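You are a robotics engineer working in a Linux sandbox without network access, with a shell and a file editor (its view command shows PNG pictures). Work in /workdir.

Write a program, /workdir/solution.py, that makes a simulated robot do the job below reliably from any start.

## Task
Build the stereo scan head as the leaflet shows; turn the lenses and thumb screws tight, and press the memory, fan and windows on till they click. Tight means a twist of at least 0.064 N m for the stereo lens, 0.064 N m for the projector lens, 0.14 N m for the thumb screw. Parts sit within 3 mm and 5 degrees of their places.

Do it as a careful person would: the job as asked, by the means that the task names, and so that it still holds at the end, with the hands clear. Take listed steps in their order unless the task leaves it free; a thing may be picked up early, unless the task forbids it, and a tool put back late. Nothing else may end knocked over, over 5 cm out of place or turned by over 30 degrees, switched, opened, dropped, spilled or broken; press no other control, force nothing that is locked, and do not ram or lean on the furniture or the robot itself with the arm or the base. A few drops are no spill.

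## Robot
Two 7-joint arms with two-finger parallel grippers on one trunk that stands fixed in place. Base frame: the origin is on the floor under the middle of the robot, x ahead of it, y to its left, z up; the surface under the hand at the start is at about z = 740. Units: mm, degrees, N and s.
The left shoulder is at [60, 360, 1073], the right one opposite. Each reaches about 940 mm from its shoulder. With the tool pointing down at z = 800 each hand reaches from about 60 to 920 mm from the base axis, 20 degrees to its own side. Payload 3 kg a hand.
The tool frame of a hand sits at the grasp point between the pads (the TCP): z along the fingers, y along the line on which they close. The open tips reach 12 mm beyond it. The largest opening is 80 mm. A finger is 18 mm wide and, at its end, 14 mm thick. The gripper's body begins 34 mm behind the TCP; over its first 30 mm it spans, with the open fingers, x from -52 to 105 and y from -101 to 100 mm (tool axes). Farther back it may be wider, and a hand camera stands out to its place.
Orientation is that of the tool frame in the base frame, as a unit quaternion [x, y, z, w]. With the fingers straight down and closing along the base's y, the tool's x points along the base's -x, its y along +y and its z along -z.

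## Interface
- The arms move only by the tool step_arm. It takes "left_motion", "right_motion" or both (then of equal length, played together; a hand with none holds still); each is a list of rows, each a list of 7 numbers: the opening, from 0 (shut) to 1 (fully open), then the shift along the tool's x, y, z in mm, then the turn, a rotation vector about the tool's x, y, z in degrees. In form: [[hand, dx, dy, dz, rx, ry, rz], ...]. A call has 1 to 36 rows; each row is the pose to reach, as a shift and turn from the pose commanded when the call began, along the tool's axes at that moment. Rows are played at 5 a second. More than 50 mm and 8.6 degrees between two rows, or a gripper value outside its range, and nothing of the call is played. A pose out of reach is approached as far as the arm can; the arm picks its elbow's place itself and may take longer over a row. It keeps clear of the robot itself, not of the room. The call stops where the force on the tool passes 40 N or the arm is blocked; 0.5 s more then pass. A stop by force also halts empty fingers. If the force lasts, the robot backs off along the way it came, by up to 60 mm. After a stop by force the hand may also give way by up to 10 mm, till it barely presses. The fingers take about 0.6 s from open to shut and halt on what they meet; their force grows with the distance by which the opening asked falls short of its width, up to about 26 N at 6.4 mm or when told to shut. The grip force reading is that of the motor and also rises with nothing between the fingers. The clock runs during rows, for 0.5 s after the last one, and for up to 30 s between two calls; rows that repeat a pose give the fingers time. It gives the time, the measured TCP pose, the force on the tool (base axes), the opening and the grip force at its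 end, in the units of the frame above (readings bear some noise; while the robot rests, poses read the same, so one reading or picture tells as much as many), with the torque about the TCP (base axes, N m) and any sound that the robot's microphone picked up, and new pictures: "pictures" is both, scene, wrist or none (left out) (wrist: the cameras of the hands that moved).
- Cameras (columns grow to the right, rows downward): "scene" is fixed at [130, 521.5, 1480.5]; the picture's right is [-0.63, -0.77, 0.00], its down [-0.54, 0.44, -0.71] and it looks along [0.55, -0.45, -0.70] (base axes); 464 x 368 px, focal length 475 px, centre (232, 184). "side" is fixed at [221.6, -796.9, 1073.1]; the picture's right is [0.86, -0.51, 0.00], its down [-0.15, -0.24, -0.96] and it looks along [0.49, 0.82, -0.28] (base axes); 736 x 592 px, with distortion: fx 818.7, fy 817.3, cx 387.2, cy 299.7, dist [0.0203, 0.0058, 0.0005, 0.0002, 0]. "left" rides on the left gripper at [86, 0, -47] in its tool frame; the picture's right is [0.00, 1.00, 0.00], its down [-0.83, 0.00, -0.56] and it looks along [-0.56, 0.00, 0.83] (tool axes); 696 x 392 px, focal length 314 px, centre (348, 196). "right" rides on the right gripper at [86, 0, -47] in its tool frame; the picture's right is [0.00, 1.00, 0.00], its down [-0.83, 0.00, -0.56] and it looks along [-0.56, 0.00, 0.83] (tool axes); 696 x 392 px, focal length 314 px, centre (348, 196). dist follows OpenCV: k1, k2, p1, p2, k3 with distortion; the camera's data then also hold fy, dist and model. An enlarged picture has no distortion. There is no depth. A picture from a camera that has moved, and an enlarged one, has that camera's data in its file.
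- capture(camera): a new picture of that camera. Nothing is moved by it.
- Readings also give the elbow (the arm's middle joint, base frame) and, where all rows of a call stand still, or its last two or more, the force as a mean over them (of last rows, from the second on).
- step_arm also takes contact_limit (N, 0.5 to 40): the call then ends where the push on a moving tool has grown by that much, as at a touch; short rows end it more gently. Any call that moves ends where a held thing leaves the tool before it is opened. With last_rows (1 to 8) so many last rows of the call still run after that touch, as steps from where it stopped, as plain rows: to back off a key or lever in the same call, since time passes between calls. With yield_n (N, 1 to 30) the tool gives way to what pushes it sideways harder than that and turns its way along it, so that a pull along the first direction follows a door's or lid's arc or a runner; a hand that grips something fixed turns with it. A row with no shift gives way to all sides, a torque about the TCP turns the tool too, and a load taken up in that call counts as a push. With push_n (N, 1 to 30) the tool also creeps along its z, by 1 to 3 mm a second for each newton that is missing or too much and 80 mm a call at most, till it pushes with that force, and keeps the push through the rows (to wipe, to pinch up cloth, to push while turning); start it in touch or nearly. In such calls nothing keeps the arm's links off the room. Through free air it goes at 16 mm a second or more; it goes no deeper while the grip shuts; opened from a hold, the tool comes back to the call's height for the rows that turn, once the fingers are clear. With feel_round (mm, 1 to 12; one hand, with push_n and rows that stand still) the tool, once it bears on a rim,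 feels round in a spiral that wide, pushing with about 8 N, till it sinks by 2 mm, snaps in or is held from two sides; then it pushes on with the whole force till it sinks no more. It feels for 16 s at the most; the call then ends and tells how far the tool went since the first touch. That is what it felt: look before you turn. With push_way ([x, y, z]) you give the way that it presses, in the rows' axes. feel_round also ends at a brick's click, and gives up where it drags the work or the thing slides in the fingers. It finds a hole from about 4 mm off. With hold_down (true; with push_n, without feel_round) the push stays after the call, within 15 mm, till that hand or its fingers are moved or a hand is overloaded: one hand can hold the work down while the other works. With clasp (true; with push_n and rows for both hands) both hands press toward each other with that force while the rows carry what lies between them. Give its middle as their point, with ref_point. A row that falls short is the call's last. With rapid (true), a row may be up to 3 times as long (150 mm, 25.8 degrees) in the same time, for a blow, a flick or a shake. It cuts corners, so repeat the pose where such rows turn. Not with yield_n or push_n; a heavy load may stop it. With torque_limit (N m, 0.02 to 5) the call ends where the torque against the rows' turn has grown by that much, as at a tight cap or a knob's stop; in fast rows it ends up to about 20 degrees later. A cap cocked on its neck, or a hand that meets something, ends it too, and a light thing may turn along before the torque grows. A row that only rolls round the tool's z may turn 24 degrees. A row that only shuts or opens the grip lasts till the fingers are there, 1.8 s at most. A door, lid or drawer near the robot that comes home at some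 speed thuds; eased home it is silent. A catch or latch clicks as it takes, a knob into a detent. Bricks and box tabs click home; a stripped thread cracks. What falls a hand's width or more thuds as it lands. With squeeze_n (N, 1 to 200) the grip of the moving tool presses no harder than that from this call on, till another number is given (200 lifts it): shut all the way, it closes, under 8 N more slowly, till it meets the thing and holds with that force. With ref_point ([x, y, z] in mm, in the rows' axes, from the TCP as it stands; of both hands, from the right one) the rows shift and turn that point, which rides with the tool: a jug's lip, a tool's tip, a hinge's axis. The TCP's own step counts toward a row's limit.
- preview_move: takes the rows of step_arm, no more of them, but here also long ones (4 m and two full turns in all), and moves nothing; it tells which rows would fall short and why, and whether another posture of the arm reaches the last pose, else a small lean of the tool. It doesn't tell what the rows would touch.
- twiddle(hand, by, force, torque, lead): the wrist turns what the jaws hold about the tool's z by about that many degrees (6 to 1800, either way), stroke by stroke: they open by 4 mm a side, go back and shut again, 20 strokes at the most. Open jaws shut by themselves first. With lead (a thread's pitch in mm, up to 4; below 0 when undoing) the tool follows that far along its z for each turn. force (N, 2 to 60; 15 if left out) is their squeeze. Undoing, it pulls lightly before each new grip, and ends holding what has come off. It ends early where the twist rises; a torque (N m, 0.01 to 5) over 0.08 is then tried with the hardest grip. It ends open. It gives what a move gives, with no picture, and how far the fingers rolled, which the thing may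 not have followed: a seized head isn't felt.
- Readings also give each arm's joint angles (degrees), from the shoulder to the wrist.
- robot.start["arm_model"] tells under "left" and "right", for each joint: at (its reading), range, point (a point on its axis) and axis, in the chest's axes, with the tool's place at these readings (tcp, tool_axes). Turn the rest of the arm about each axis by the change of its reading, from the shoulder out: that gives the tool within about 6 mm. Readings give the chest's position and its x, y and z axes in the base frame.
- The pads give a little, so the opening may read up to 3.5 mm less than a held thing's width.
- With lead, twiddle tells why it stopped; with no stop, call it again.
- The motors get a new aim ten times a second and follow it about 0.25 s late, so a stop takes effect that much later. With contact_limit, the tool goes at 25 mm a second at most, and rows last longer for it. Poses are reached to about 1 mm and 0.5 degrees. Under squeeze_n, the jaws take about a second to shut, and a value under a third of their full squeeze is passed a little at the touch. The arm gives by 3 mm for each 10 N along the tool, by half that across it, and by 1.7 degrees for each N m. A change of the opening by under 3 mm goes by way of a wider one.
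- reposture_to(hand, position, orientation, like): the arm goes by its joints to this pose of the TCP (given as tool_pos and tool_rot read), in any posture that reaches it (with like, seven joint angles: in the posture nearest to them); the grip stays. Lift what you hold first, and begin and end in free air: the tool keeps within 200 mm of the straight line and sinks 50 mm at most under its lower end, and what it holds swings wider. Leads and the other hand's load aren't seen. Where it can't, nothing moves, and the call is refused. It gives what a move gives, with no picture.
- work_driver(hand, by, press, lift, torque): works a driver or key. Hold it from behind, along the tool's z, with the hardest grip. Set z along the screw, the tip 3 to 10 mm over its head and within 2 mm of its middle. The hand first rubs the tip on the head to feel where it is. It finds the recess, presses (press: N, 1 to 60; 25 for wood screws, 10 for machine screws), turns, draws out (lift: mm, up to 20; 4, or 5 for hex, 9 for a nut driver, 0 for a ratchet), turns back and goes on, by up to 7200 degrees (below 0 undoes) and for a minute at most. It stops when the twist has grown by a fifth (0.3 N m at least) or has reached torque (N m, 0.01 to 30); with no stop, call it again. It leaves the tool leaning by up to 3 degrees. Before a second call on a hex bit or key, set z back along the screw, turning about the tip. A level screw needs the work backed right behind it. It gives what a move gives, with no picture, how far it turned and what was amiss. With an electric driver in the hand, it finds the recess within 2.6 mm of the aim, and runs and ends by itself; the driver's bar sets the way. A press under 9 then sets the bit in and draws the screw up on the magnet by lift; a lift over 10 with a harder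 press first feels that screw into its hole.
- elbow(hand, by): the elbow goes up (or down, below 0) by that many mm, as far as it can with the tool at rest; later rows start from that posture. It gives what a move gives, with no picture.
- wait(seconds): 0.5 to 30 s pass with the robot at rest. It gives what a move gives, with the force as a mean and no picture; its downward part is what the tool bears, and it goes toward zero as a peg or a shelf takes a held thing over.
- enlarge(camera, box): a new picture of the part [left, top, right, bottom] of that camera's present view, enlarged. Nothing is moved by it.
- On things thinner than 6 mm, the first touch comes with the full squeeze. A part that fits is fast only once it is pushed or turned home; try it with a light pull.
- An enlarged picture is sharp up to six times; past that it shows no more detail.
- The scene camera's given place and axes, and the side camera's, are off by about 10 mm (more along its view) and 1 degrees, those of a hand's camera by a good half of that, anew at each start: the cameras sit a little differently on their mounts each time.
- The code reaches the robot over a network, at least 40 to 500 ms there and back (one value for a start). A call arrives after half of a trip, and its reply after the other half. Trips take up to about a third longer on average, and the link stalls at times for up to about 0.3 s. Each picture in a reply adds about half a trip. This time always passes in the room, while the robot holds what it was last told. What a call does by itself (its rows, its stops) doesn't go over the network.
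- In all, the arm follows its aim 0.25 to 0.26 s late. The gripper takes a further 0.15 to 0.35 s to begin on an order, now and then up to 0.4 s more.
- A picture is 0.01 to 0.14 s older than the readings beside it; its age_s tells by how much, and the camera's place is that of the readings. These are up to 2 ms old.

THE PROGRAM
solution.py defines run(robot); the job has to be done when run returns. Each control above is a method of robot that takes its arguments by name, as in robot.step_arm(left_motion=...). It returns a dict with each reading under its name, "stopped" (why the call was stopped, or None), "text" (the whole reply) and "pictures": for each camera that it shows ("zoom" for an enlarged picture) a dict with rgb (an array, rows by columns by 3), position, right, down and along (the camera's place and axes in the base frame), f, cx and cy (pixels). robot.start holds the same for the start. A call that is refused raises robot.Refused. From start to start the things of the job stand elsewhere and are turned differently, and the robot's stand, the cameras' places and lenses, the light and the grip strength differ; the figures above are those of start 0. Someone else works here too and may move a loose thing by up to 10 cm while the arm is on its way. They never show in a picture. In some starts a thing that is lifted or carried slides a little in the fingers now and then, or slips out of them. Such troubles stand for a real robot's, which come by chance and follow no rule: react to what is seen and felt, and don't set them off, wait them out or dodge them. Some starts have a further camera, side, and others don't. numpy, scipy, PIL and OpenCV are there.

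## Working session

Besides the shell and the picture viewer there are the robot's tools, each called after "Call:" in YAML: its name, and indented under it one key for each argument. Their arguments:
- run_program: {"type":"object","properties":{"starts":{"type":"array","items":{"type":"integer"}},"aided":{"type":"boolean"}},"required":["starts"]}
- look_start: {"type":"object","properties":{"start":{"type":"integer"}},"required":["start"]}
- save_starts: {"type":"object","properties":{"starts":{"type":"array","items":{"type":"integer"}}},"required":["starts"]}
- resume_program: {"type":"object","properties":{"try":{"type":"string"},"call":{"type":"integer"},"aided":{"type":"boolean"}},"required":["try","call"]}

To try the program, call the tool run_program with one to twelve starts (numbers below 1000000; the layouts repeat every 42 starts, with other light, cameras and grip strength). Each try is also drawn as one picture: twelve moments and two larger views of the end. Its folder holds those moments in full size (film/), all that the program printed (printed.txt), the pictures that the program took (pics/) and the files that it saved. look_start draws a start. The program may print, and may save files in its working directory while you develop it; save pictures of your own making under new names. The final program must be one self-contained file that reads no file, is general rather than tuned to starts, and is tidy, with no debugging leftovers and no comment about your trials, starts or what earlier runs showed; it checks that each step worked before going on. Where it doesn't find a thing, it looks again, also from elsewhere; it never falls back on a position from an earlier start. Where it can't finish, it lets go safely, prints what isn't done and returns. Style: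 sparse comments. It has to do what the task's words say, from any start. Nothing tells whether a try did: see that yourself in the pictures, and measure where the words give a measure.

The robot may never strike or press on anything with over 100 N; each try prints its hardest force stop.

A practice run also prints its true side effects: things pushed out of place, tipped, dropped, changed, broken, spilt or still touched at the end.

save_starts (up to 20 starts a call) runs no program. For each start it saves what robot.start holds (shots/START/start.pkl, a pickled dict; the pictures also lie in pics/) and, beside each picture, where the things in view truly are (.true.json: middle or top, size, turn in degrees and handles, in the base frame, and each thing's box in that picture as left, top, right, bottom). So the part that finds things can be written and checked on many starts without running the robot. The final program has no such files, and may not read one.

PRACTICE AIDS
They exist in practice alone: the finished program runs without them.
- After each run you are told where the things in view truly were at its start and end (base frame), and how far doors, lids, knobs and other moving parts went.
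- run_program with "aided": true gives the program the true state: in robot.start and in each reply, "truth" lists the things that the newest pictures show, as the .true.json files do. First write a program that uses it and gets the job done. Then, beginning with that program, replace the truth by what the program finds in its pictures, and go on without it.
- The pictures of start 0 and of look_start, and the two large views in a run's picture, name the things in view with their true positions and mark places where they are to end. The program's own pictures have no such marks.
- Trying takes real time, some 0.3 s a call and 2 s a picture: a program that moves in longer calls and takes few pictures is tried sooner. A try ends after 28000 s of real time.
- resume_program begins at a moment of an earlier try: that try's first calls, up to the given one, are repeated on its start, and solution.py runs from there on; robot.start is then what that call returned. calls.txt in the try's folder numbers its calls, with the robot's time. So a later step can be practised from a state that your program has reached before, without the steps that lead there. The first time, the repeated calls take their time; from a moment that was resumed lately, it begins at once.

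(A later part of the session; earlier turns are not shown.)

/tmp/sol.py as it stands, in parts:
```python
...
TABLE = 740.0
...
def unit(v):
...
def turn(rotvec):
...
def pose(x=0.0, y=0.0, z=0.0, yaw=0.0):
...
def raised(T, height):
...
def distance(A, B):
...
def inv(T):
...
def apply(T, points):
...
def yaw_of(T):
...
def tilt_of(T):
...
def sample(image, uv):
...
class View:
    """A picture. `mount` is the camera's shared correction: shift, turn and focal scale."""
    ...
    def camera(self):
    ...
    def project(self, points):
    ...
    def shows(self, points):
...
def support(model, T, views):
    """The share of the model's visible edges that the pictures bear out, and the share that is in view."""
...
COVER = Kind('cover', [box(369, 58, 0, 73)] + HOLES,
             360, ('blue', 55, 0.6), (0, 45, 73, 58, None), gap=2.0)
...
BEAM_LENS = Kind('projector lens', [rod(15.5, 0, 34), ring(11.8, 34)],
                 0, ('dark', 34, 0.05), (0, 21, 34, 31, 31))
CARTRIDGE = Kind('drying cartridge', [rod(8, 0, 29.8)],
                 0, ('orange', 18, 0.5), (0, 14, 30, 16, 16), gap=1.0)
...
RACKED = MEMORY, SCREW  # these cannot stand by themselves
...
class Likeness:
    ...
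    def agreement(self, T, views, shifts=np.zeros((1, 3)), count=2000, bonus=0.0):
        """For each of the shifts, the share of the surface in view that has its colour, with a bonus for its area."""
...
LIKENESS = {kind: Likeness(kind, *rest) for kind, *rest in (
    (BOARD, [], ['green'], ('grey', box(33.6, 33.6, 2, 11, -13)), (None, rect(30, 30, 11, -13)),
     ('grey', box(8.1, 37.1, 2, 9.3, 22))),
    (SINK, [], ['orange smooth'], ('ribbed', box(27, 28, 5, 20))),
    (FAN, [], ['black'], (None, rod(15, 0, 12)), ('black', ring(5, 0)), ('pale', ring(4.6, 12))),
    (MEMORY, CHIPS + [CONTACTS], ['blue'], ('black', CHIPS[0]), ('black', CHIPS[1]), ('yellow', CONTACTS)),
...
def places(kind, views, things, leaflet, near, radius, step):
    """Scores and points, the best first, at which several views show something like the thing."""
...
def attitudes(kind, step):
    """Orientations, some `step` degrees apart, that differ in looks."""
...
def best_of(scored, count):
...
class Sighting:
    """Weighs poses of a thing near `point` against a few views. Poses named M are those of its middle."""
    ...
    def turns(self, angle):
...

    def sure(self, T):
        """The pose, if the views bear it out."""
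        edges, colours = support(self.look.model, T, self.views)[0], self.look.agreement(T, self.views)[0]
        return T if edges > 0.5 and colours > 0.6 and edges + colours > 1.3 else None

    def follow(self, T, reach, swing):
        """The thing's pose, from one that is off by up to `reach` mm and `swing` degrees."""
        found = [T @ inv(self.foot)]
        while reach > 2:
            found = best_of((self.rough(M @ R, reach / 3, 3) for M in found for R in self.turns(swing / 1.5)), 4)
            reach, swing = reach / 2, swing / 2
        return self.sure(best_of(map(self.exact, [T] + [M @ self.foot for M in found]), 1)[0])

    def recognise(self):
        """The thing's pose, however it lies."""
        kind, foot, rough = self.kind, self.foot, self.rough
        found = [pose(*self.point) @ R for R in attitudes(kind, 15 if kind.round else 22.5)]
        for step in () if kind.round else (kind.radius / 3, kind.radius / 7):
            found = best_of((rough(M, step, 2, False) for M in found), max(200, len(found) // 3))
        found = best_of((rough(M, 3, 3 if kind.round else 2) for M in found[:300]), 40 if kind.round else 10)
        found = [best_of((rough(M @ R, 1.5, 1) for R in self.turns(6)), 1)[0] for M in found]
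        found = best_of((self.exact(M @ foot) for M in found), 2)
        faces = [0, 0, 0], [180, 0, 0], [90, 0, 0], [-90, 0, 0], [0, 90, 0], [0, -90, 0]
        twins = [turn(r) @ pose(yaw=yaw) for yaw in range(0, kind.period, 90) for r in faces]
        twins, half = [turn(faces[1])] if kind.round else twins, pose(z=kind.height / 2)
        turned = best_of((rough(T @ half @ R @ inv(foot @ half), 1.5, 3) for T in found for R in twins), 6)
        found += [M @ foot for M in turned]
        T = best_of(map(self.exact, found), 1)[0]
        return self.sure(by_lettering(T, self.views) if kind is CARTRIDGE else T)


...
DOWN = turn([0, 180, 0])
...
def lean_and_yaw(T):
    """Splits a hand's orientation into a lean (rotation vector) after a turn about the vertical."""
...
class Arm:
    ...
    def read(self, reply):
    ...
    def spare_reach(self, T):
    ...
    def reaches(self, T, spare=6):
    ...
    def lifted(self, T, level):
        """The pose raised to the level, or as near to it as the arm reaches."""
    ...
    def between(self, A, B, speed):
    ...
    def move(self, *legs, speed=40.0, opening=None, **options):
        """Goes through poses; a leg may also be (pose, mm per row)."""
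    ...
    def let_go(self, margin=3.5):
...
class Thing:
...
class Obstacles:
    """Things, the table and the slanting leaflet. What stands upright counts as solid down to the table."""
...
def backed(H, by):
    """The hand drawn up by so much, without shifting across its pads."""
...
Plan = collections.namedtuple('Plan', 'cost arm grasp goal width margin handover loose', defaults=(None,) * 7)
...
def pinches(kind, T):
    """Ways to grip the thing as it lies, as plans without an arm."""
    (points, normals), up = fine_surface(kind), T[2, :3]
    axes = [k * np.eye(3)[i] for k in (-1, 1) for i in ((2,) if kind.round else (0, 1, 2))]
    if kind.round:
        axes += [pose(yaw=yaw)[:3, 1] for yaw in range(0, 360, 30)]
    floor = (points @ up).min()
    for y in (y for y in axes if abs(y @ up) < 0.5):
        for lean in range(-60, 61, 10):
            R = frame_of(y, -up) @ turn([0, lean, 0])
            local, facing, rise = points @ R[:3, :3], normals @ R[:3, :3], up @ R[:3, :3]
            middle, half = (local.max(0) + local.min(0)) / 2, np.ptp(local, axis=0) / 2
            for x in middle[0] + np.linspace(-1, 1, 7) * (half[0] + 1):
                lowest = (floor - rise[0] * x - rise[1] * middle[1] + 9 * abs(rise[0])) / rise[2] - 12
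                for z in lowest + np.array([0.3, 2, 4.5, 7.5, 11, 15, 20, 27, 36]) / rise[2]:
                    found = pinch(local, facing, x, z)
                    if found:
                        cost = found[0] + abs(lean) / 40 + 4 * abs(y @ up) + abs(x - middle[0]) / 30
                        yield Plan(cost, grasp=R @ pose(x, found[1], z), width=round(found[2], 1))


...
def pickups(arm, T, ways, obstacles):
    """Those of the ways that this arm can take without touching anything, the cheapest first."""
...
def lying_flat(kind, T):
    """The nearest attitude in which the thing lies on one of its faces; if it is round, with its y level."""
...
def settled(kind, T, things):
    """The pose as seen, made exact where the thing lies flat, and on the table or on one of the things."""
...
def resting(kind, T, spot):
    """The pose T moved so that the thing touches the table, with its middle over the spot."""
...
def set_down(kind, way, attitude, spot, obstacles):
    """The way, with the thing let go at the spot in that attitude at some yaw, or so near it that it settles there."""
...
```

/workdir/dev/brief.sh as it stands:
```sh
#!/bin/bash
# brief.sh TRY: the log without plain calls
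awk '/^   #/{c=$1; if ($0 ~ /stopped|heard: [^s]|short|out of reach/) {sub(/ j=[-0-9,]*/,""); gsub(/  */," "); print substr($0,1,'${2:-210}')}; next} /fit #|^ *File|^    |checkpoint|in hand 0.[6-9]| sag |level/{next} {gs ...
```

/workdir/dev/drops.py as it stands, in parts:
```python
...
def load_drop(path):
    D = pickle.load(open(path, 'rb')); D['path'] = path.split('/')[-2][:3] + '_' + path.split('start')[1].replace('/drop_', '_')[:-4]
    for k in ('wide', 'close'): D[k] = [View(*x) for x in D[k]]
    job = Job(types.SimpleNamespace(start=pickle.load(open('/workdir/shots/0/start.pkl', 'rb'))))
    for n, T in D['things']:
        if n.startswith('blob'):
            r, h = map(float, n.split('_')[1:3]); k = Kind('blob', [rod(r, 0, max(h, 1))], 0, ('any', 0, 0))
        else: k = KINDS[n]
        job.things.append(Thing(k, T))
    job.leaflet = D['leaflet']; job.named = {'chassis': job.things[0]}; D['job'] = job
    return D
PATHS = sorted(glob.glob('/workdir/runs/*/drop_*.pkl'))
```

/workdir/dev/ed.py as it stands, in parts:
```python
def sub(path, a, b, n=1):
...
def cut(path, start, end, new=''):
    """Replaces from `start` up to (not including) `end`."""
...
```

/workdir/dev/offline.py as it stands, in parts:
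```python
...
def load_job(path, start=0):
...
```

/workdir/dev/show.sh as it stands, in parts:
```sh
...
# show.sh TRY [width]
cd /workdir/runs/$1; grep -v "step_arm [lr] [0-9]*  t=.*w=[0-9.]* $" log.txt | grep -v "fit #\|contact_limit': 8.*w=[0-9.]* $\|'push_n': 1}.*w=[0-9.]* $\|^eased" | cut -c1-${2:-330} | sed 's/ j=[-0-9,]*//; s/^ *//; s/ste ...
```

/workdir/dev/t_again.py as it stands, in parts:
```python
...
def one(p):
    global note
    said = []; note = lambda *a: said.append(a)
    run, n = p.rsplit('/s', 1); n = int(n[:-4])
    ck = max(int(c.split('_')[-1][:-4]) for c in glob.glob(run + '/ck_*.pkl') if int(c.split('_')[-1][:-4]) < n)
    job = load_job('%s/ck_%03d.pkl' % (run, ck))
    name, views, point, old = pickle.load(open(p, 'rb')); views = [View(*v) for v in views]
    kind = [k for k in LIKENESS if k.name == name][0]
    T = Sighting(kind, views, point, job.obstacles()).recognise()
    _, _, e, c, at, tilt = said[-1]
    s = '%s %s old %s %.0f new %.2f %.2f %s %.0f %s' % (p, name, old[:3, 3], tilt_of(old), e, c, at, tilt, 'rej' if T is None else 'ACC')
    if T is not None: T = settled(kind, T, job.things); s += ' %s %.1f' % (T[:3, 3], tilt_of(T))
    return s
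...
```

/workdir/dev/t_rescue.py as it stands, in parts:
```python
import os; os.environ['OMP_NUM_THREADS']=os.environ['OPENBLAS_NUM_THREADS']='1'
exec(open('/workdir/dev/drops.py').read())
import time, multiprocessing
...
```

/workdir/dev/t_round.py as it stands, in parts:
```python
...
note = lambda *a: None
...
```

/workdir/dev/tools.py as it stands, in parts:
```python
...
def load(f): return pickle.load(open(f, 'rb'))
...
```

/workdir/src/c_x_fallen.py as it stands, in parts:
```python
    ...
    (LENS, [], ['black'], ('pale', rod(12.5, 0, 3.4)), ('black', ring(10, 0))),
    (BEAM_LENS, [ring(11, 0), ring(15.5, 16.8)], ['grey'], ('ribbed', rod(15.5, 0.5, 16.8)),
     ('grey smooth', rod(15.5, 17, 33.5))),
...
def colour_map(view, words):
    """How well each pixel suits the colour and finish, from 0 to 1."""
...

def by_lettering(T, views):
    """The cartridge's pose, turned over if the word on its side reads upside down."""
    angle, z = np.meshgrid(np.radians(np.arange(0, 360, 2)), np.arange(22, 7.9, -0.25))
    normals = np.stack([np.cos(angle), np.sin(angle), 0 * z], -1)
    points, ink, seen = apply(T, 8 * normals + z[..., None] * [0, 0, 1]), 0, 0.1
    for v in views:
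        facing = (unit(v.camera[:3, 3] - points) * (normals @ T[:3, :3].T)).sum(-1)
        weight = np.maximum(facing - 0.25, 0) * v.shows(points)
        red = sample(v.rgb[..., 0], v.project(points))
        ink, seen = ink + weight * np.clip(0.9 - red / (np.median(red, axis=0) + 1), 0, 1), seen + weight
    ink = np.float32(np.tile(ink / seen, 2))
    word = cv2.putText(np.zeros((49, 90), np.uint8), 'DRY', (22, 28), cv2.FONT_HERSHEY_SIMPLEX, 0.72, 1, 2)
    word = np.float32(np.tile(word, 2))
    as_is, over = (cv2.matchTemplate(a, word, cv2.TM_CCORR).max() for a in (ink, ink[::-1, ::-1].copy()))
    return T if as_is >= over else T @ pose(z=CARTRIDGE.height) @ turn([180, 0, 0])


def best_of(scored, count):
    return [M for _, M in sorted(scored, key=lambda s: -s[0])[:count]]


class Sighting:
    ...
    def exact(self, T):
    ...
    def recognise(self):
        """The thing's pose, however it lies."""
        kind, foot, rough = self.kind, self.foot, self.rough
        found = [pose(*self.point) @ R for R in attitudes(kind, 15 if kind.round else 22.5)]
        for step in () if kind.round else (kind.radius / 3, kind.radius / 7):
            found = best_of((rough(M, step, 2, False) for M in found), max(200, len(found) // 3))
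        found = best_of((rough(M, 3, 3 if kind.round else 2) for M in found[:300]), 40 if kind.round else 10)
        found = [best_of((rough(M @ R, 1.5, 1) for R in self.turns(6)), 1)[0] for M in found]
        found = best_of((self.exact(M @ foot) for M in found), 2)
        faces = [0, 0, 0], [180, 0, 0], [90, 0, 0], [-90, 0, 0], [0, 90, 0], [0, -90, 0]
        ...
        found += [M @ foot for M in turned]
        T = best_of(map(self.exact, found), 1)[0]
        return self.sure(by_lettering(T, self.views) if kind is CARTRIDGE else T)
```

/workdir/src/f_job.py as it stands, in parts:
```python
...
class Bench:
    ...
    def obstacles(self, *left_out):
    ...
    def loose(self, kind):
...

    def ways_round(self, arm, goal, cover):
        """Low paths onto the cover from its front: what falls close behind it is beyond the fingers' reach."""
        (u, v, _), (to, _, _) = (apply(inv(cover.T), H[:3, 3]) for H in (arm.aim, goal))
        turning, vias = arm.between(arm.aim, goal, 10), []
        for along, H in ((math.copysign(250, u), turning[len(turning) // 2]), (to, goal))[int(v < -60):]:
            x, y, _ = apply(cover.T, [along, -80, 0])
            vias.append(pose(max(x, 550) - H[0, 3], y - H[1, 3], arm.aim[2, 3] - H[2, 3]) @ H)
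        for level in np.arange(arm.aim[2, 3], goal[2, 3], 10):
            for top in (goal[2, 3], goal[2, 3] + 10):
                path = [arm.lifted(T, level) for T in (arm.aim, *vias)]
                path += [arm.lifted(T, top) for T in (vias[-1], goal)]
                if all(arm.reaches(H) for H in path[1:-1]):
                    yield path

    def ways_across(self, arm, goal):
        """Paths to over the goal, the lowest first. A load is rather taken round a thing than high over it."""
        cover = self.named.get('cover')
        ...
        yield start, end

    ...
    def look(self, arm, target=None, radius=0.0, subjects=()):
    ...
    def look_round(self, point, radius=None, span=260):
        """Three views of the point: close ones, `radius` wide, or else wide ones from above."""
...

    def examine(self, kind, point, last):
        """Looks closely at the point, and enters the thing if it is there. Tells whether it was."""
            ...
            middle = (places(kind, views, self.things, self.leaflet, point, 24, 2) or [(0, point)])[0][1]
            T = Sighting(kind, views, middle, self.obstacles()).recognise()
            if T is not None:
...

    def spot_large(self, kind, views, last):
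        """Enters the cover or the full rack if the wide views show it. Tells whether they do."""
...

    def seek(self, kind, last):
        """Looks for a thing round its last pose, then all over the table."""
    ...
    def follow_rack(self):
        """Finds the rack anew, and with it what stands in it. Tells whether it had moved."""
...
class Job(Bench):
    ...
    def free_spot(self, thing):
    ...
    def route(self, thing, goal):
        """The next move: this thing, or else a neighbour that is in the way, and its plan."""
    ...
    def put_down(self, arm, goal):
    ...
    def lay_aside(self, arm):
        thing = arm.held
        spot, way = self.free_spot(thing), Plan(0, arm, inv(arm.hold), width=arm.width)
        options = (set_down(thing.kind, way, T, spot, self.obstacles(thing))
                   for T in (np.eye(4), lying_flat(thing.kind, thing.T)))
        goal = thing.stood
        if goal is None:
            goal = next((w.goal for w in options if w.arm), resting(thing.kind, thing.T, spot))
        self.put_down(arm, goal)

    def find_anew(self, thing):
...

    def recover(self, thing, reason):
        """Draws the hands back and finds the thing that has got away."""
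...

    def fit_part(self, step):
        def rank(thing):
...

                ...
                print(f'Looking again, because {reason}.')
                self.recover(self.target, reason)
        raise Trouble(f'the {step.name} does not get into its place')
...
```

View /tmp/m.png

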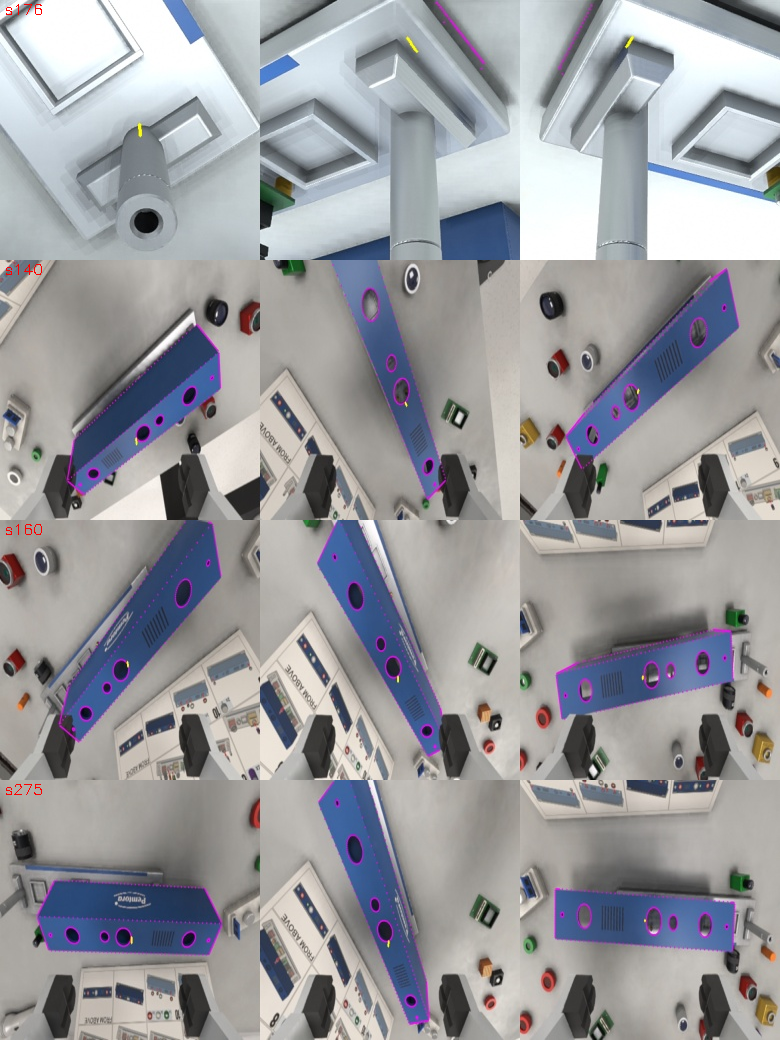

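```bash
cd /workdir; cp -r src old/src_v10; python3 - <<'E'
exec(open('dev/ed.py').read())
F = 'src/c_x_fallen.py'
cut(F, "    def sure(self, T):", "        found = [best_of((rough(M @ R, 1.5, 1)", '''    def sure(self, T):
        """The pose, if the views bear it out."""
        (edges, shown), colours = support(self.look.model, T, self.views), self.look.agreement(T, self.views)[0]
        note('   sighting', self.kind.name, edges, colours, T[:3, 3], tilt_of(T), shown)
        return T if edges > 0.5 and colours > 0.6 and edges + colours > 1.3 and shown > 0.25 else None

    def around(self, T, reach, swing):
        """The likeliest poses up to `reach` mm and `swing` degrees from T."""
        found = [T @ inv(self.foot)]
        while reach > 2:
            found = best_of((self.rough(M @ R, reach / 3, 3) for M in found for R in self.turns(swing / 1.5)), 4)
            reach, swing = reach / 2, swing / 2
        return [T] + [M @ self.foot for M in found]

    def follow(self, T, reach, swing):
        return self.sure(best_of(map(self.exact, self.around(T, reach, swing)), 1)[0])

    def recognise(self, guess):
        """The thing's pose, whether it lies near the guess or any other way."""
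        kind, foot, rough = self.kind, self.foot, self.rough
        found = [pose(*self.point) @ R for R in attitudes(kind, 15 if kind.round else 22.5)]
        if kind.round:
            found += best_of((rough(pose(*self.point) @ R, 5, 5) for R in attitudes(kind, 30)), 12)
        for step in () if kind.round else (kind.radius / 3, kind.radius / 7):
            found = best_of((rough(M, step, 2, False) for M in found), max(200, len(found) // 3))
        found = best_of((rough(M, 3, 3 if kind.round else 2) for M in found[:300]), 40 if kind.round else 10)
''')
sub(F, "        found += [M @ foot for M in turned]\n", "        found += [M @ foot for M in turned] + self.around(guess, 8, 12)\n")
F = 'src/f_job.py'
cut(F, "    def examine(self, kind, point, last):", "    def spot_large(", '''    def close_look(self, kind, point, last):
        """The pose of the thing, if it lies near the point. What shows at the pictures' edge is looked at again."""
        for _ in range(2):
            views = self.look_round(point, kind.radius + kind.height / 2 + 14)
            if len(views) < 2:
                return None
            middle = (places(kind, views, self.things, self.leaflet, point, 24, 2) or [(0, point)])[0][1]
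            T = Sighting(kind, views, middle, self.obstacles()).recognise(pose(*point - Thing(kind, last).middle) @ last)
            middle = middle if T is None else Thing(kind, T).middle
            if np.linalg.norm(middle - point) < (12 if T is None else 20):
                break
            point = middle
        return T

    def examine(self, kind, point, last):
        """Looks closely at the point, and enters the thing if it is there. Tells whether it was."""
        T = self.close_look(kind, point, last)
        if T is None:
            return False
        thing = Thing(kind, settled(kind, T, self.things))
        if any(np.linalg.norm(t.middle - thing.middle) < 1.2 * kind.radius for t in self.things if t.kind is kind):
            return False
        if thing.stands and kind.period:
            thing.T = thing.T @ pose(yaw=kind.period * round(yaw_of(inv(thing.T) @ last) / kind.period))
        elif abs(thing.T[2, 2]) > 0.9999 and not kind.period:
            thing.T = thing.T @ pose(yaw=yaw_of(inv(thing.T) @ self.named['chassis'].T))
        self.things.append(thing)
        return True

''')
sub(F, """            T = Sighting(kind, views, middle, self.obstacles()).recognise(pose(*point - Thing(kind, last).middle) @ last)
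""", """            guess = pose(*point - Thing(kind, last).middle) @ last
            T = Sighting(kind, views, middle, self.obstacles()).recognise(guess)
""")
cut(F, "    def recover(self, thing, reason):", "    def fit_part(", '''    def recover(self, thing, reason, goal):
        """Draws the hands back and finds the thing that has got away. It may have dropped into its place."""
        for arm in self.arms:
            if arm.at[2, 3] < 1000:
                arm.let_go(4)
                arm.move((backed(arm.aim, 40), 10))
        if isinstance(reason, Missing) and thing.kind in RACKED and self.follow_rack():
            return
        kind, last = thing.kind, thing.T
        self.things.remove(thing)
        if kind is COVER or distance(last, goal) > 25 or not self.examine(kind, Thing(kind, goal).middle, last):
            self.seek(kind, last)

''')
sub(F, "self.recover(self.target, reason)", "self.recover(self.target, reason, goal)")
cut(F, "        spot, way = self.free_spot(thing), Plan(0", "        self.put_down(arm, goal)\n", '''        spot, way = self.free_spot(thing), Plan(0, arm, inv(arm.hold), width=arm.width)
        hanging, goal = DOWN @ arm.hold, thing.stood
        options = (set_down(thing.kind, way, T, spot, self.obstacles(thing))
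                   for T in (np.eye(4), lying_flat(thing.kind, hanging)))
        if goal is None:
            goal = next((w.goal for w in options if w.arm), resting(thing.kind, hanging, spot))
''')
cut(F, "    def ways_round(self", "    def ways_across(", '''    def ways_round(self, arm, goal, cover):
        """Low paths onto the cover from its front: what falls close behind it is beyond the fingers' reach."""
        (u, v, _), (to, _, _) = (apply(inv(cover.T), H[:3, 3]) for H in (arm.aim, goal))
        turning, vias = arm.between(arm.aim, goal, 10), []
        for along, H in ((math.copysign(250, u), turning[len(turning) // 2]), (to, goal)):
            x, y, _ = apply(cover.T, [along, -80, 0])
            vias.append(pose(max(x, 550) - H[0, 3], y - H[1, 3], TABLE - H[2, 3]) @ H)
        corner, front = vias if v > -60 else (raised(arm.aim, TABLE - arm.aim[2, 3]), vias[1])
        for lane in np.arange(goal[2, 3] - 87, goal[2, 3], 12):
            for level in np.arange(max(lane, arm.aim[2, 3]), goal[2, 3] + 10, 15):
                legs = (arm.aim, level), (corner, level), (corner, lane), (front, lane), (front, goal[2, 3] + 5)
                path = [arm.lifted(*leg) for leg in (*legs, (goal, goal[2, 3] + 5))]
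                if all(arm.reaches(H) for H in path[1:-1]):
                    yield path

''')
F = 'src/e_x_rescue.py'
sub(F, "np.array([0.3, 2, 4.5, 7.5, 11, 15, 20, 27, 36])", "np.array([0.3, 2, 4.5, 7.5, 11, 15, 20, 27, 36, 48, 60])")
sub(F, """                    if found:
""", """                    if found and math.hypot(x - middle[0], z - middle[2]) < 70:
""")
s = open('dev/t_again.py').read().replace(".recognise()", ".recognise(pose(*point - [0, 0, kind.height / 2], -90))").replace("at, tilt = ", "at, tilt, shown = ").replace("'rej' if T is None else 'ACC')", "'rej' if T is None else 'ACC') + ' shown %.2f %.0fs' % (shown, time.time() - t0)").replace("    T = Sighting", "    t0 = time.time(); T = Sighting")
open('dev/t_again.py', 'w').write(s)
E
cat dev/ed.py; python3 dev/final.py /tmp/sol.py; timeout 300 python3 dev/t_round.py runs/038_start6[2-9] runs/038_start7? | awk '/chassis/{next} {n=gsub(/\[/,"["); if (n<7 || $0 ~ /reach -?[0-5] / || NR<8 || $0 ~ /right screw/) print}'; timeout 250 python3 dev/t_again.py runs/040_start91/s231.pkl runs/040_start99/s176.pkl runs/040_start90/s105.pkl runs/040_start91/s283.pkl
```

```text
def sub(path, a, b, n=1):
    path = '/workdir/' + path
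    s = open(path).read(); assert s.count(a) == n, (path, a[:80], s.count(a)); open(path, 'w').write(s.replace(a, b))
def cut(path, start, end, new=''):
    """Replaces from `start` up to (not including) `end`."""
    path = '/workdir/' + path
    s = open(path).read(); assert s.count(start) == 1, (path, start, s.count(start))
    i = s.index(start); j = s.index(end, i + 1) if end else len(s)
    open(path, 'w').write(s[:i] + new + s[j:])
2284 lines
  left screw       left 0.1s reach 42 turn 6 [-313,123,64] [-250,-79,64] [-250,-79,49] [-170,-79,49] [-170,-79,129] [-170,1,129] [-170,1,124]
  right screw      left 0.4s reach 11 turn 21 [-273,120,73] [-249,-79,73] [-249,-79,73] [170,-79,73] [170,-79,129] [170,1,129] [170,1,124]
  left red window  left 0.2s reach 128 turn 7 [-334,-127,73] [-334,-127,73] [-334,-127,73] [-125,-79,73] [-125,-79,129] [-125,1,129] [-125,1,124]
  white window     left 0.4s reach 46 turn 7 [-414,115,73] [-250,-79,73] [-250,-79,73] [18,-79,73] [18,-79,129] [18,1,129] [18,1,124]
  green window     left 0.3s reach 74 turn 38 [-232,22,73] [-248,-79,73] [-248,-79,73] [58,-79,73] [58,-79,129] [58,1,129] [58,1,124]
  right red window left 0.4s reach 9 turn 5 [-421,-111,73] [-421,-111,73] [-421,-111,73] [125,-79,73] [125,-79,129] [125,1,129] [125,1,124]
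  right screw      left 0.4s reach 8 turn 11 [-343,151,61] [-250,-80,61] [-250,-80,61] [170,-81,61] [170,-81,129] [171,-1,129] [171,-1,124]
  right screw      left 0.4s reach 13 turn 15 [-333,204,61] [-250,-81,61] [-250,-81,61] [170,-80,61] [170,-80,129] [170,0,129] [170,0,124]
  right screw      left 0.4s reach 12 turn 24 [-245,207,61] [-249,-70,61] [-249,-70,61] [169,-80,61] [169,-80,129] [169,0,129] [169,0,124]
  right screw      left 0.4s reach 19 turn 20 [-276,161,61] [-250,-81,61] [-250,-81,61] [170,-80,61] [170,-80,129] [170,0,129] [170,0,124]
  right screw      left 0.4s reach 12 turn 77 [-216,191,76] [-251,-80,76] [-251,-80,61] [169,-79,61] [169,-79,129] [169,0,129] [169,0,124]
  right screw      left 0.5s reach 9 turn 38 [-294,231,73] [-247,-78,73] [-247,-78,73] [170,-78,73] [170,-78,129] [171,1,129] [171,1,124]
  right screw      left 0.4s reach 8 turn 31 [-277,166,61] [-249,-79,61] [-249,-79,61] [169,-79,61] [169,-79,129] [169,0,129] [169,0,124]
  right screw      left 0.3s reach 9 turn 26 [-328,77,61] [-249,-79,61] [-249,-79,61] [170,-79,61] [170,-79,129] [170,0,129] [170,0,124]
  right screw      left 0.6s reach 13 turn 42 [-185,176,85] [-246,-59,85] [-246,-59,85] [170,-80,85] [170,-80,129] [170,0,129] [170,0,124]
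  right screw      left 0.5s reach 11 turn 14 [-282,250,73] [-248,-80,73] [-248,-80,73] [171,-80,73] [171,-80,129] [171,0,129] [171,0,124]
  right screw      left 0.3s reach 27 turn 27 [-230,122,61] [-250,-80,61] [-250,-80,61] [170,-80,61] [170,-80,129] [170,0,129] [170,0,124]
runs/040_start91/s231.pkl projector lens old [650.27  80.62 756.6 ] 15 new 0.65 0.82 [655.19  64.43 755.94] 0 ACC shown 1.00 7s [655.18  64.44 756.  ] 0.0
runs/040_start99/s176.pkl fan old [699.86 164.47 744.85] 157 new 0.72 0.94 [699.86 164.47 744.85] 157 rej shown 0.19 5s
runs/040_start90/s105.pkl stereo lens old [ 647.32 -127.89  786.06] 16 new 0.81 0.86 [ 656.12 -130.8   786.84] 2 ACC shown 0.63 7s [ 656.56 -131.03  786.83] 0.0
runs/040_start91/s283.pkl projector lens old [633.88 164.05 757.58] 33 new 0.28 0.89 [633.88 164.05 757.58] 33 rej shown 0.79 7s
```

```bash
cd /workdir; cat > /tmp/shown.py <<'E'
exec(open('/workdir/dev/offline.py').read())
out = []
for run in sorted(glob.glob('runs/03[6-9]*') + glob.glob('runs/040*')):
    for l in open(run + '/log.txt'):
        if 'accepted' in l:
            p = run + '/' + l.split()[1] + '.pkl'
            name, views, point, T = pickle.load(open(p, 'rb')); views = [View(*v) for v in views]
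            kind = [k for k in LIKENESS if k.name == name][0]
            out.append((round(support(LIKENESS[kind].model, T, views)[1], 2), name, p[5:]))
print(len(out), sorted(out)[:8])
E
python3 /tmp/shown.py
```

```text
116 [(0.19, 'fan', '040_start99/s176.pkl'), (0.54, 'thumb screw', '039_start89/s301.pkl'), (0.66, 'thumb screw', '040_start97/s156.pkl'), (0.69, 'thumb screw', '039_start84/s214.pkl'), (0.7, 'stereo lens', '040_start90/s105.pkl'), (0.7, 'thumb screw', '039_start88/s182.pkl'), (0.75, 'memory module', '040_start99/s124.pkl'), (0.79, 'fan', '040_start92/s162.pkl')]
```

```bash
cd /workdir; sed -i 's/and shown > 0.25 else None/and shown > 0.35 else None/' src/c_x_fallen.py; cat > /tmp/flip.py <<'E'
exec(open('/workdir/dev/drops.py').read())
note = lambda *a: None
kind = BEAM_LENS; L = LIKENESS[kind]; F = pose(z=34) @ turn([180, 0, 0])
cases = []
for run in sorted(glob.glob('runs/0[2-4]*')):
    try: lines = open(run + '/log.txt').readlines()
    except OSError: continue
    for a, l in zip(lines, lines[1:]):
        if 'accepted' in l and 'projector lens' in a:
            name, views, point, T = pickle.load(open(run + '/' + l.split()[1] + '.pkl', 'rb')); cases.append((run[5:] + l.split()[1], [View(*v) for v in views], T))
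name, views, point, T = pickle.load(open('runs/040_start91/s231.pkl', 'rb')); cases.append(('91 (down)', [View(*v) for v in views], pose(655.2, 64.4, 756)))
for p in PATHS:
    if pickle.load(open(p, 'rb'))['kind'] == 'BEAM_LENS':
        D = load_drop(p)
        if D['close'] and D['truth']:
            T = Sighting(kind, D['close'], np.array(D['truth']['centre']), D['job'].obstacles()).recognise(pose(*D['truth']['centre']))
            if T is not None: cases.append((D['path'] + ' true tilt %s' % D['truth'].get('tilt'), D['close'], T))
pickle.dump([(n, [(dict(rgb=v.rgb, right=v.given[:3, 0], down=v.given[:3, 1], along=v.given[:3, 2], position=v.given[:3, 3], f=v.focal, cx=v.centre[0] + .5, cy=v.centre[1] + .5), v.mount, v.blockers) for v in vs], T) for n, vs, T in cases], open('/tmp/beam.pkl', 'wb'))
ims = []
for n, views, T in cases:
    S = Sighting(kind, views, Thing(kind, T).middle, Obstacles([]))
    print(n, *['| tilt %.0f score %.3f edges %.2f colours %.2f' % (tilt_of(A), s, support(L.model, A, views)[0], L.agreement(A, views)[0]) for s, A in (S.exact(T), S.exact(T @ F))])
    row = []
    for v in views:
        h, w = v.rgb.shape[:2]; row.append(cv2.resize(v.rgb.astype(np.uint8)[:, (w - h) // 2:(w + h) // 2, ::-1], (200, 200), interpolation=cv2.INTER_AREA))
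    for v in views[:2]: row.append(cv2.resize(np.repeat(np.uint8(255 * colour_map(v, 'ribbed'))[:, (w - h) // 2:(w + h) // 2, None], 3, 2), (200, 200)))
    ims.append(np.hstack(row))
cv2.imwrite('/tmp/m.png', np.vstack(ims[-5:]))
E
python3 /tmp/flip.py
```

```text
028_start11s238 | tilt 90 score 1.436 edges 0.68 colours 0.84 | tilt 90 score 1.330 edges 0.67 colours 0.69
028_start11s263 | tilt 1 score 1.441 edges 0.67 colours 0.86 | tilt 179 score 1.356 edges 0.62 colours 0.76
037_start26s247 | tilt 0 score 1.427 edges 0.70 colours 0.82 | tilt 180 score 1.333 edges 0.63 colours 0.71
037_start26s263 | tilt 0 score 1.433 edges 0.71 colours 0.82 | tilt 180 score 1.349 edges 0.65 colours 0.73
91 (down) | tilt 0 score 1.409 edges 0.65 colours 0.82 | tilt 180 score 1.407 edges 0.69 colours 0.80
027_11_07 true tilt 90 | tilt 90 score 1.432 edges 0.71 colours 0.82 | tilt 90 score 1.331 edges 0.69 colours 0.68
027_14_09 true tilt 180 | tilt 179 score 1.413 edges 0.66 colours 0.83 | tilt 1 score 1.389 edges 0.65 colours 0.79
027_16_08 true tilt 0 | tilt 0 score 1.409 edges 0.66 colours 0.82 | tilt 179 score 1.310 edges 0.59 colours 0.70
027_17_05 true tilt 90 | tilt 89 score 1.389 edges 0.65 colours 0.79 | tilt 90 score 1.256 edges 0.67 colours 0.59
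```

View /tmp/m.png

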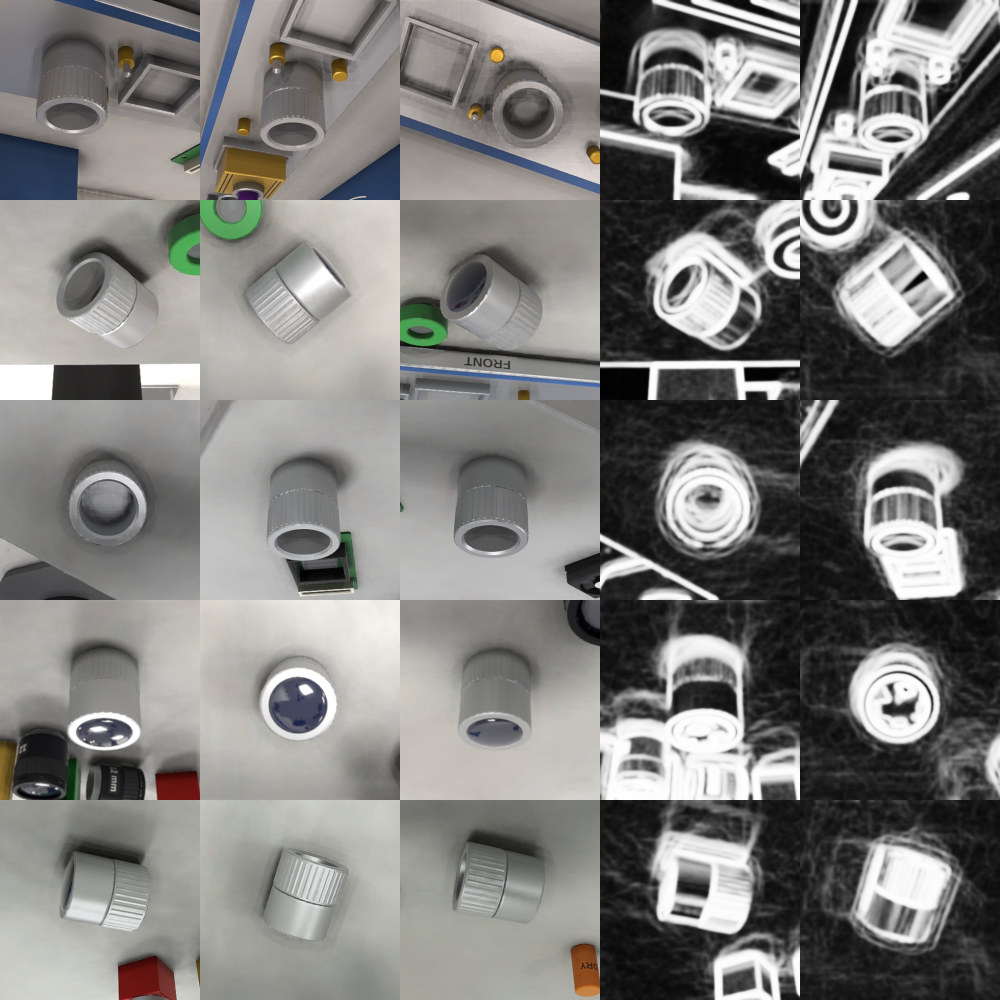

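```bash
cd /workdir; python3 - <<'E'
exec(open('dev/ed.py').read())
F = 'src/c_x_fallen.py'
cut(F, "def by_lettering(T, views):", "def best_of(", '''def unrolled(T, view, radius, heights):
    """The side of a round thing as a flat picture, and how squarely each of its pixels is seen."""
    angle, z = np.meshgrid(np.radians(np.arange(0, 360, 2)), heights)
    normals = np.stack([np.cos(angle), np.sin(angle), 0 * z], -1)
    points = apply(T, radius * normals + z[..., None] * [0, 0, 1])
    facing = (unit(view.camera[:3, 3] - points) * (normals @ T[:3, :3].T)).sum(-1)
    return sample(view.rgb[..., 0], view.project(points)), np.maximum(facing - 0.25, 0) * view.shows(points)


def lettering(T, views):
    """How well the word on the cartridge reads in this pose."""
    ink, seen = 0, 0.1
    for red, weight in (unrolled(T, v, CARTRIDGE.radius, np.arange(22, 7.9, -0.25)) for v in views):
        ink, seen = ink + weight * np.clip(0.9 - red / (np.median(red, axis=0) + 1), 0, 1), seen + weight
    word = cv2.putText(np.zeros((49, 90), np.uint8), 'DRY', (22, 28), cv2.FONT_HERSHEY_SIMPLEX, 0.72, 1, 2)
    return cv2.matchTemplate(*(np.float32(np.tile(a, 2)) for a in (ink / seen, word)), cv2.TM_CCORR).max()


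def knurling(T, views):
    """How ribbed the lower half of the projector lens is in this pose."""
    ribs = [0.0]
    for red, weight in (unrolled(T, v, BEAM_LENS.radius, np.arange(3, 14, 0.5)) for v in views):
        band = np.log(red + 8).mean(0)
        ribs += list(np.abs(2 * band - np.roll(band, 2) - np.roll(band, -2))[weight.min(0) > 0.15])
    return np.median(ribs)


def right_way_up(kind, T, views):
    """The pose, turned over if the marks on the thing's side say so."""
    marks = {CARTRIDGE: lettering, BEAM_LENS: knurling}.get(kind)
    return max(T, T @ pose(z=kind.height) @ turn([180, 0, 0]), key=lambda A: marks(A, views)) if marks else T


''')
sub(F, "self.sure(by_lettering(T, self.views) if kind is CARTRIDGE else T)", "self.sure(right_way_up(kind, T, self.views))")
E
cat > /tmp/flip2.py <<'E'
exec(open('/workdir/dev/offline.py').read())
F = pose(z=34) @ turn([180, 0, 0])
for n, views, T in pickle.load(open('/tmp/beam.pkl', 'rb')):
    views = [View(*v) for v in views]
    print(n, *['tilt %.0f: %.4f' % (tilt_of(A), knurling(A, views)) for A in (T, T @ F)])
E
python3 /tmp/flip2.py; cat dev/t_rec.py | head -40
```

```text
028_start11s238 tilt 90: 0.1624 tilt 90: 0.0083
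028_start11s263 tilt 1: 0.0242 tilt 179: 0.0046
037_start26s247 tilt 0: 0.0244 tilt 180: 0.0050
037_start26s263 tilt 0: 0.0381 tilt 180: 0.0063
91 (down) tilt 0: 0.0056 tilt 180: 0.0340
027_11_07 true tilt 90 tilt 90: 0.1073 tilt 90: 0.0104
027_14_09 true tilt 180 tilt 179: 0.0443 tilt 1: 0.0039
027_16_08 true tilt 0 tilt 1: 0.0292 tilt 179: 0.0037
027_17_05 true tilt 90 tilt 89: 0.1827 tilt 91: 0.0131
import os; os.environ['OMP_NUM_THREADS']=os.environ['OPENBLAS_NUM_THREADS']='1'
exec(open('/workdir/dev/drops.py').read())
import time, multiprocessing
cv2.setNumThreads(1); note = lambda *a: None
def one(p):
    D = load_drop(p); kind = KINDS[D['kind']]; t = D['truth']
    t0 = time.time()
    job = D['job']
    wide = places(kind, D['wide'], job.things, job.leaflet, np.r_[D['last'][:2], TABLE + 15], 240, 6)
    d = [np.linalg.norm(q - t['centre']) for _, q in wide]
    q = wide[np.argmin(d)][1] if d and min(d) < 30 else np.array(t['centre'])
    fine = places(kind, D['close'], job.things, job.leaflet, q, 24, 2)
    q = fine[0][1] if fine else q
    extra = 'rank %s %s off %.0f' % (np.argmin(d) if d and min(d) < 30 else '-', ['%.2f' % w[0] for w in wide], np.linalg.norm(q - t['centre']))
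    S = Sighting(kind, D['close'], q, job.obstacles()); sure = S.sure; S.sure = lambda T: T; T = S.recognise(); score = float(sure(T) is not None)
    look = LIKENESS[kind]
    err = np.linalg.norm(apply(T, [0, 0, kind.height / 2]) - t['centre'])
    ok = abs(tilt_of(T) - t['tilt']) < 6 and err < 5
    ims = []
    for v in D['close']:
        a = draw(v, [(look.model, T)]); h, w = a.shape[:2]
        for q in np.linspace(0, 1, 20): cv2.circle(a, tuple(int(x) for x in v.project(apply(T, [0, 0, kind.height + 8 * q]))), 2, (0, 255, 255), -1)
        ims.append(cv2.resize(a[:, (w - h) // 2:(w + h) // 2], (260, 260), interpolation=cv2.INTER_AREA))
    a = np.hstack(ims); cv2.putText(a, D['path'], (4, 14), 0, 0.5, (0, 0, 255), 1)
    cv2.imwrite('/tmp/rec/%s.png' % D['path'], a); pickle.dump(T, open('/tmp/rec/%s.pkl' % D['path'], 'wb'))
    return '%s %-10s %s score %.2f (%.2f %.2f) tilt %.0f/%d err %.1f %.0fs' % ('ok ' if ok else 'BAD', D['kind'], D['path'], score, support(look.model, T, D['close'])[0], look.agreement(T, D['close'])[0], tilt_of(T), t['tilt'], err, time.time() - t0) + ' ' + extra
os.makedirs('/tmp/rec', exist_ok=True)
todo = []
for p in PATHS:
    D = pickle.load(open(p, 'rb'))
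    if D['close'] and D['truth'] and (len(sys.argv) < 2 or D['kind'] in sys.argv[1:]): todo.append((D['kind'], p))
with multiprocessing.Pool(2) as pool:
    for r in pool.imap(one, [p for _, p in sorted(todo)]): print(r, flush=True)
```

```bash
cd /workdir; sed -i 's/T = S.recognise();/T = S.recognise(pose(*q - [0, 0, kind.height \/ 2], -90));/' dev/t_rec.py; timeout 570 python3 dev/t_rec.py > /tmp/rec.txt; grep -c "^ok" /tmp/rec.txt; grep -E "^BAD|score 0" /tmp/rec.txt
```

```text
4
multiprocessing.pool.RemoteTraceback: 
"""
Traceback (most recent call last):
  File "/workdir/dev/t_rec.py", line 9, in one
    wide = places(kind, D['wide'], job.things, job.leaflet, np.r_[D['last'][:2], TABLE + 15], 240, 6)
  File "<string>", line 778, in places
  File "<string>", line 756, in strangeness
KeyError: <__main__.Kind object at 0x7f8573b57750>
"""

The above exception was the direct cause of the following exception:

Traceback (most recent call last):
  File "/workdir/dev/t_rec.py", line 33, in <module>
    for r in pool.imap(one, [p for _, p in sorted(todo)]): print(r, flush=True)
             ~~~~~~~~~^^^^^^^^^^^^^^^^^^^^^^^^^^^^^^^^^^^
KeyError: <__main__.Kind object at 0x7f857397e3f0>
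```

```bash
cd /workdir; grep "checkpoint route" runs/040_start98/log.txt; cat > /tmp/cov.py <<'E'
exec(open('/workdir/dev/offline.py').read())
import time
for ck in sys.argv[1:]:
    job = load_job(ck); cover, = job.loose(COVER); t0 = time.time()
    try:
        t, way = job.route(cover, job.named['chassis'].T @ pose(0, 0, 16))
        print(ck, tilt_of(cover.T), way.arm.side, way.cost, way.grasp[:3, 3], lean_and_yaw(cover.T @ way.grasp), way.goal[:3, 3], tilt_of(way.goal), time.time() - t0)
    except Trouble as e: print(ck, e)
E
python3 /tmp/cov.py runs/040_start98/ck_{140,160,275}.pkl
```

```text
== checkpoint route call 140
== checkpoint route call 160
== checkpoint route call 185
== checkpoint route call 232
== checkpoint route call 252
== checkpoint route call 275
runs/040_start98/ck_140.pkl there is no way to grip the cover
runs/040_start98/ck_160.pkl there is no way to grip the cover
runs/040_start98/ck_275.pkl there is no way to grip the cover
```

```bash
cd /workdir; sed -i "s/0, ('any', 0, 0))$/0, ('any', 0, 0)); LIKENESS[k] = types.SimpleNamespace(main='')/" dev/drops.py; cat > /tmp/cov2.py <<'E'
exec(open('/workdir/dev/offline.py').read())
job = load_job(sys.argv[1]); cover, = job.loose(COVER); obstacles = job.obstacles(cover)
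ways = list(pinches(COVER, cover.T)); print(len(ways), job.cover_spot[:3, 3], cover.stood[:3, 3])
for w in ways[:12]: print(w.cost, w.grasp[:3, 3], lean_and_yaw(cover.T @ w.grasp))
for arm in job.arms:
    for w in pickups(arm, cover.T, ways, obstacles)[:6]: print(arm.side, w.cost, w.grasp[:3, 3], set_down(COVER, w, np.eye(4), job.cover_spot, obstacles).cost, arm.spare_reach(job.cover_spot @ w.grasp))
E
python3 /tmp/cov2.py runs/040_start98/ck_140.pkl; bash dev/brief.sh 040_start98 150 | grep "cover /" | head -8
```

```text
#52 cover / cover relay right 5.48 [64.55 -1.11 70.91] (([34.41, -9.83, 0. ]), -92.16661865429444) 8 59.60 None
#62 cover / cover relay right 1.08 [31.45 -0. 69.92] (([14.95, -1.18, 0. ]), 85.48251799358452) 8 58.00 None
#73 cover / cover relay right 1.09 [31.45 -0. 69.92] (([14.95, -1.22, 0. ]), 85.33585462368373) 8 58.00 None
#83 cover / cover relay right 1.10 [31.45 -0. 69.92] (([14.95, -1.23, 0. ]), 85.31377195905253) 8 58.00 None
#92 cover / cover relay right 1.10 [31.45 -0. 69.92] (([14.95, -1.21, 0. ]), 85.35543196844559) 8 58.00 None
#102 cover / cover relay right 1.12 [31.45 -0. 69.92] (([14.96, -1.1 , 0. ]), 85.79544874799086) 8 58.00 None
#113 cover / cover relay right 1.13 [31.45 -0. 69.92] (([14.96, -1.04, 0. ]), 86.02006662210192) 8 58.00 None
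#124 cover / cover final right 25.52 [ 3.77 -0. 79.35] (([19.95, -1.41, 0. ]), 85.9661071944232) 7 58 NoneTraceback (most recent call last):
  File "/tmp/cov2.py", line 3, in <module>
    ways = list(pinches(COVER, cover.T)); print(len(ways), job.cover_spot[:3, 3], cover.stood[:3, 3])
                                                                                  ~~~~~~~~~~~^^^^^^^
TypeError: 'NoneType' object is not subscriptable
```

```bash
cd /workdir; for r in runs/03[6-9]* runs/040*; do echo -n "${r#runs/}:$(grep -c '^cover / cover relay' $r/log.txt)/$(grep '^cover / cover final' $r/log.txt | head -1 | awk '{print $6}') "; done | sed 's/_start/_/g' | fold -w 200; echo; grep -E "step_arm r" runs/040_start98/log.txt | grep "contact_limit': 12" | sed 's/  */ /g; s/ j=[-0-9,]*//' | cut -c1-120; grep -E "^(scanner )?cover|leaflet" runs/040_start98/log.txt | head -3; for r in runs/03[6-8]*; do grep -E " / .* relay" $r/log.txt | cut -d/ -f1 | sort | uniq -c | awk -v r=$r '$1>1{print r, $0}'; done
```

```text
036_52:0/2.95 036_53:1/0.32 036_54:1/0.56 036_55:1/0.49 036_56:1/0.49 036_57:1/0.82 036_58:1/0.35 036_59:1/0.43 036_60:1/0.42 036_61:1/0.54 037_20:1/0.37 037_21:1/0.38 037_22:0/0.55 037_23:1/0.48 037_
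24:1/0.42 037_25:0/1.69 037_26:1/0.50 037_27:1/0.45 037_28:1/0.43 037_29:1/0.50 037_30:1/0.25 037_31:1/0.30 038_62:1/0.38 038_63:1/0.40 038_64:0/0.52 038_65:1/0.48 038_66:1/0.42 038_67:0/2.12 038_68:1
/0.50 038_69:1/0.45 038_70:1/0.43 038_71:1/0.50 038_72:1/0.25 038_73:1/0.29 039_84:1/1.42 039_85:1/0.41 039_86:12/25.42 039_87:1/23.28 039_88:1/0.45 039_89:2/0.54 040_90:0/ 040_91:0/ 040_92:0/ 040_93:
0/ 040_94:0/2.93 040_95:0/ 040_96:0/ 040_97:1/0.49 040_98:13/25.52 040_99:0/ 
 #58 step_arm r 10 {'contact_limit': 12} t=137 p=[807.3 -94. 811.7] F=[ 0.5 -0.1 -1.3] M=-0.050 g=25 w=59.9 
 #69 step_arm r 4 {'contact_limit': 12} t=161 p=[811.7 -61.4 811.2] F=[-0.4 0.7 -1.9] M=-0.050 g=25 w=57.7 
 #79 step_arm r 4 {'contact_limit': 12} t=179 p=[812.3 -60.9 809.8] F=[-0.4 -0.5 -2.5] M=0.000 g=25 w=58.0 
 #88 step_arm r 4 {'contact_limit': 12} t=196 p=[812.8 -60.5 810.6] F=[-0.4 0.6 -2.3] M=0.040 g=25 w=57.8 
 #98 step_arm r 4 {'contact_limit': 12} t=213 p=[812.7 -61.6 810.1] F=[-0.1 -0.8 -1.8] M=-0.030 g=25 w=57.9 
 #109 step_arm r 4 {'contact_limit': 12} t=232 p=[813.6 -61.2 810.2] F=[-0.2 0.4 -2.6] M=0.040 g=25 w=58.0 
 #120 step_arm r 4 {'contact_limit': 12} t=251 p=[814.1 -60.9 810.2] F=[ 0. 0.7 -2.5] M=0.060 g=25 w=57.9 
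cover [863.99 -10.11 740.  ] -94.69
leaflet [1006.42   39.57  747.  ] -90.19
cover / cover relay right 5.48 [64.55 -1.11 70.91] (array([34.41, -9.83,  0.  ]), -92.16661865429444) 8 59.60 None
```

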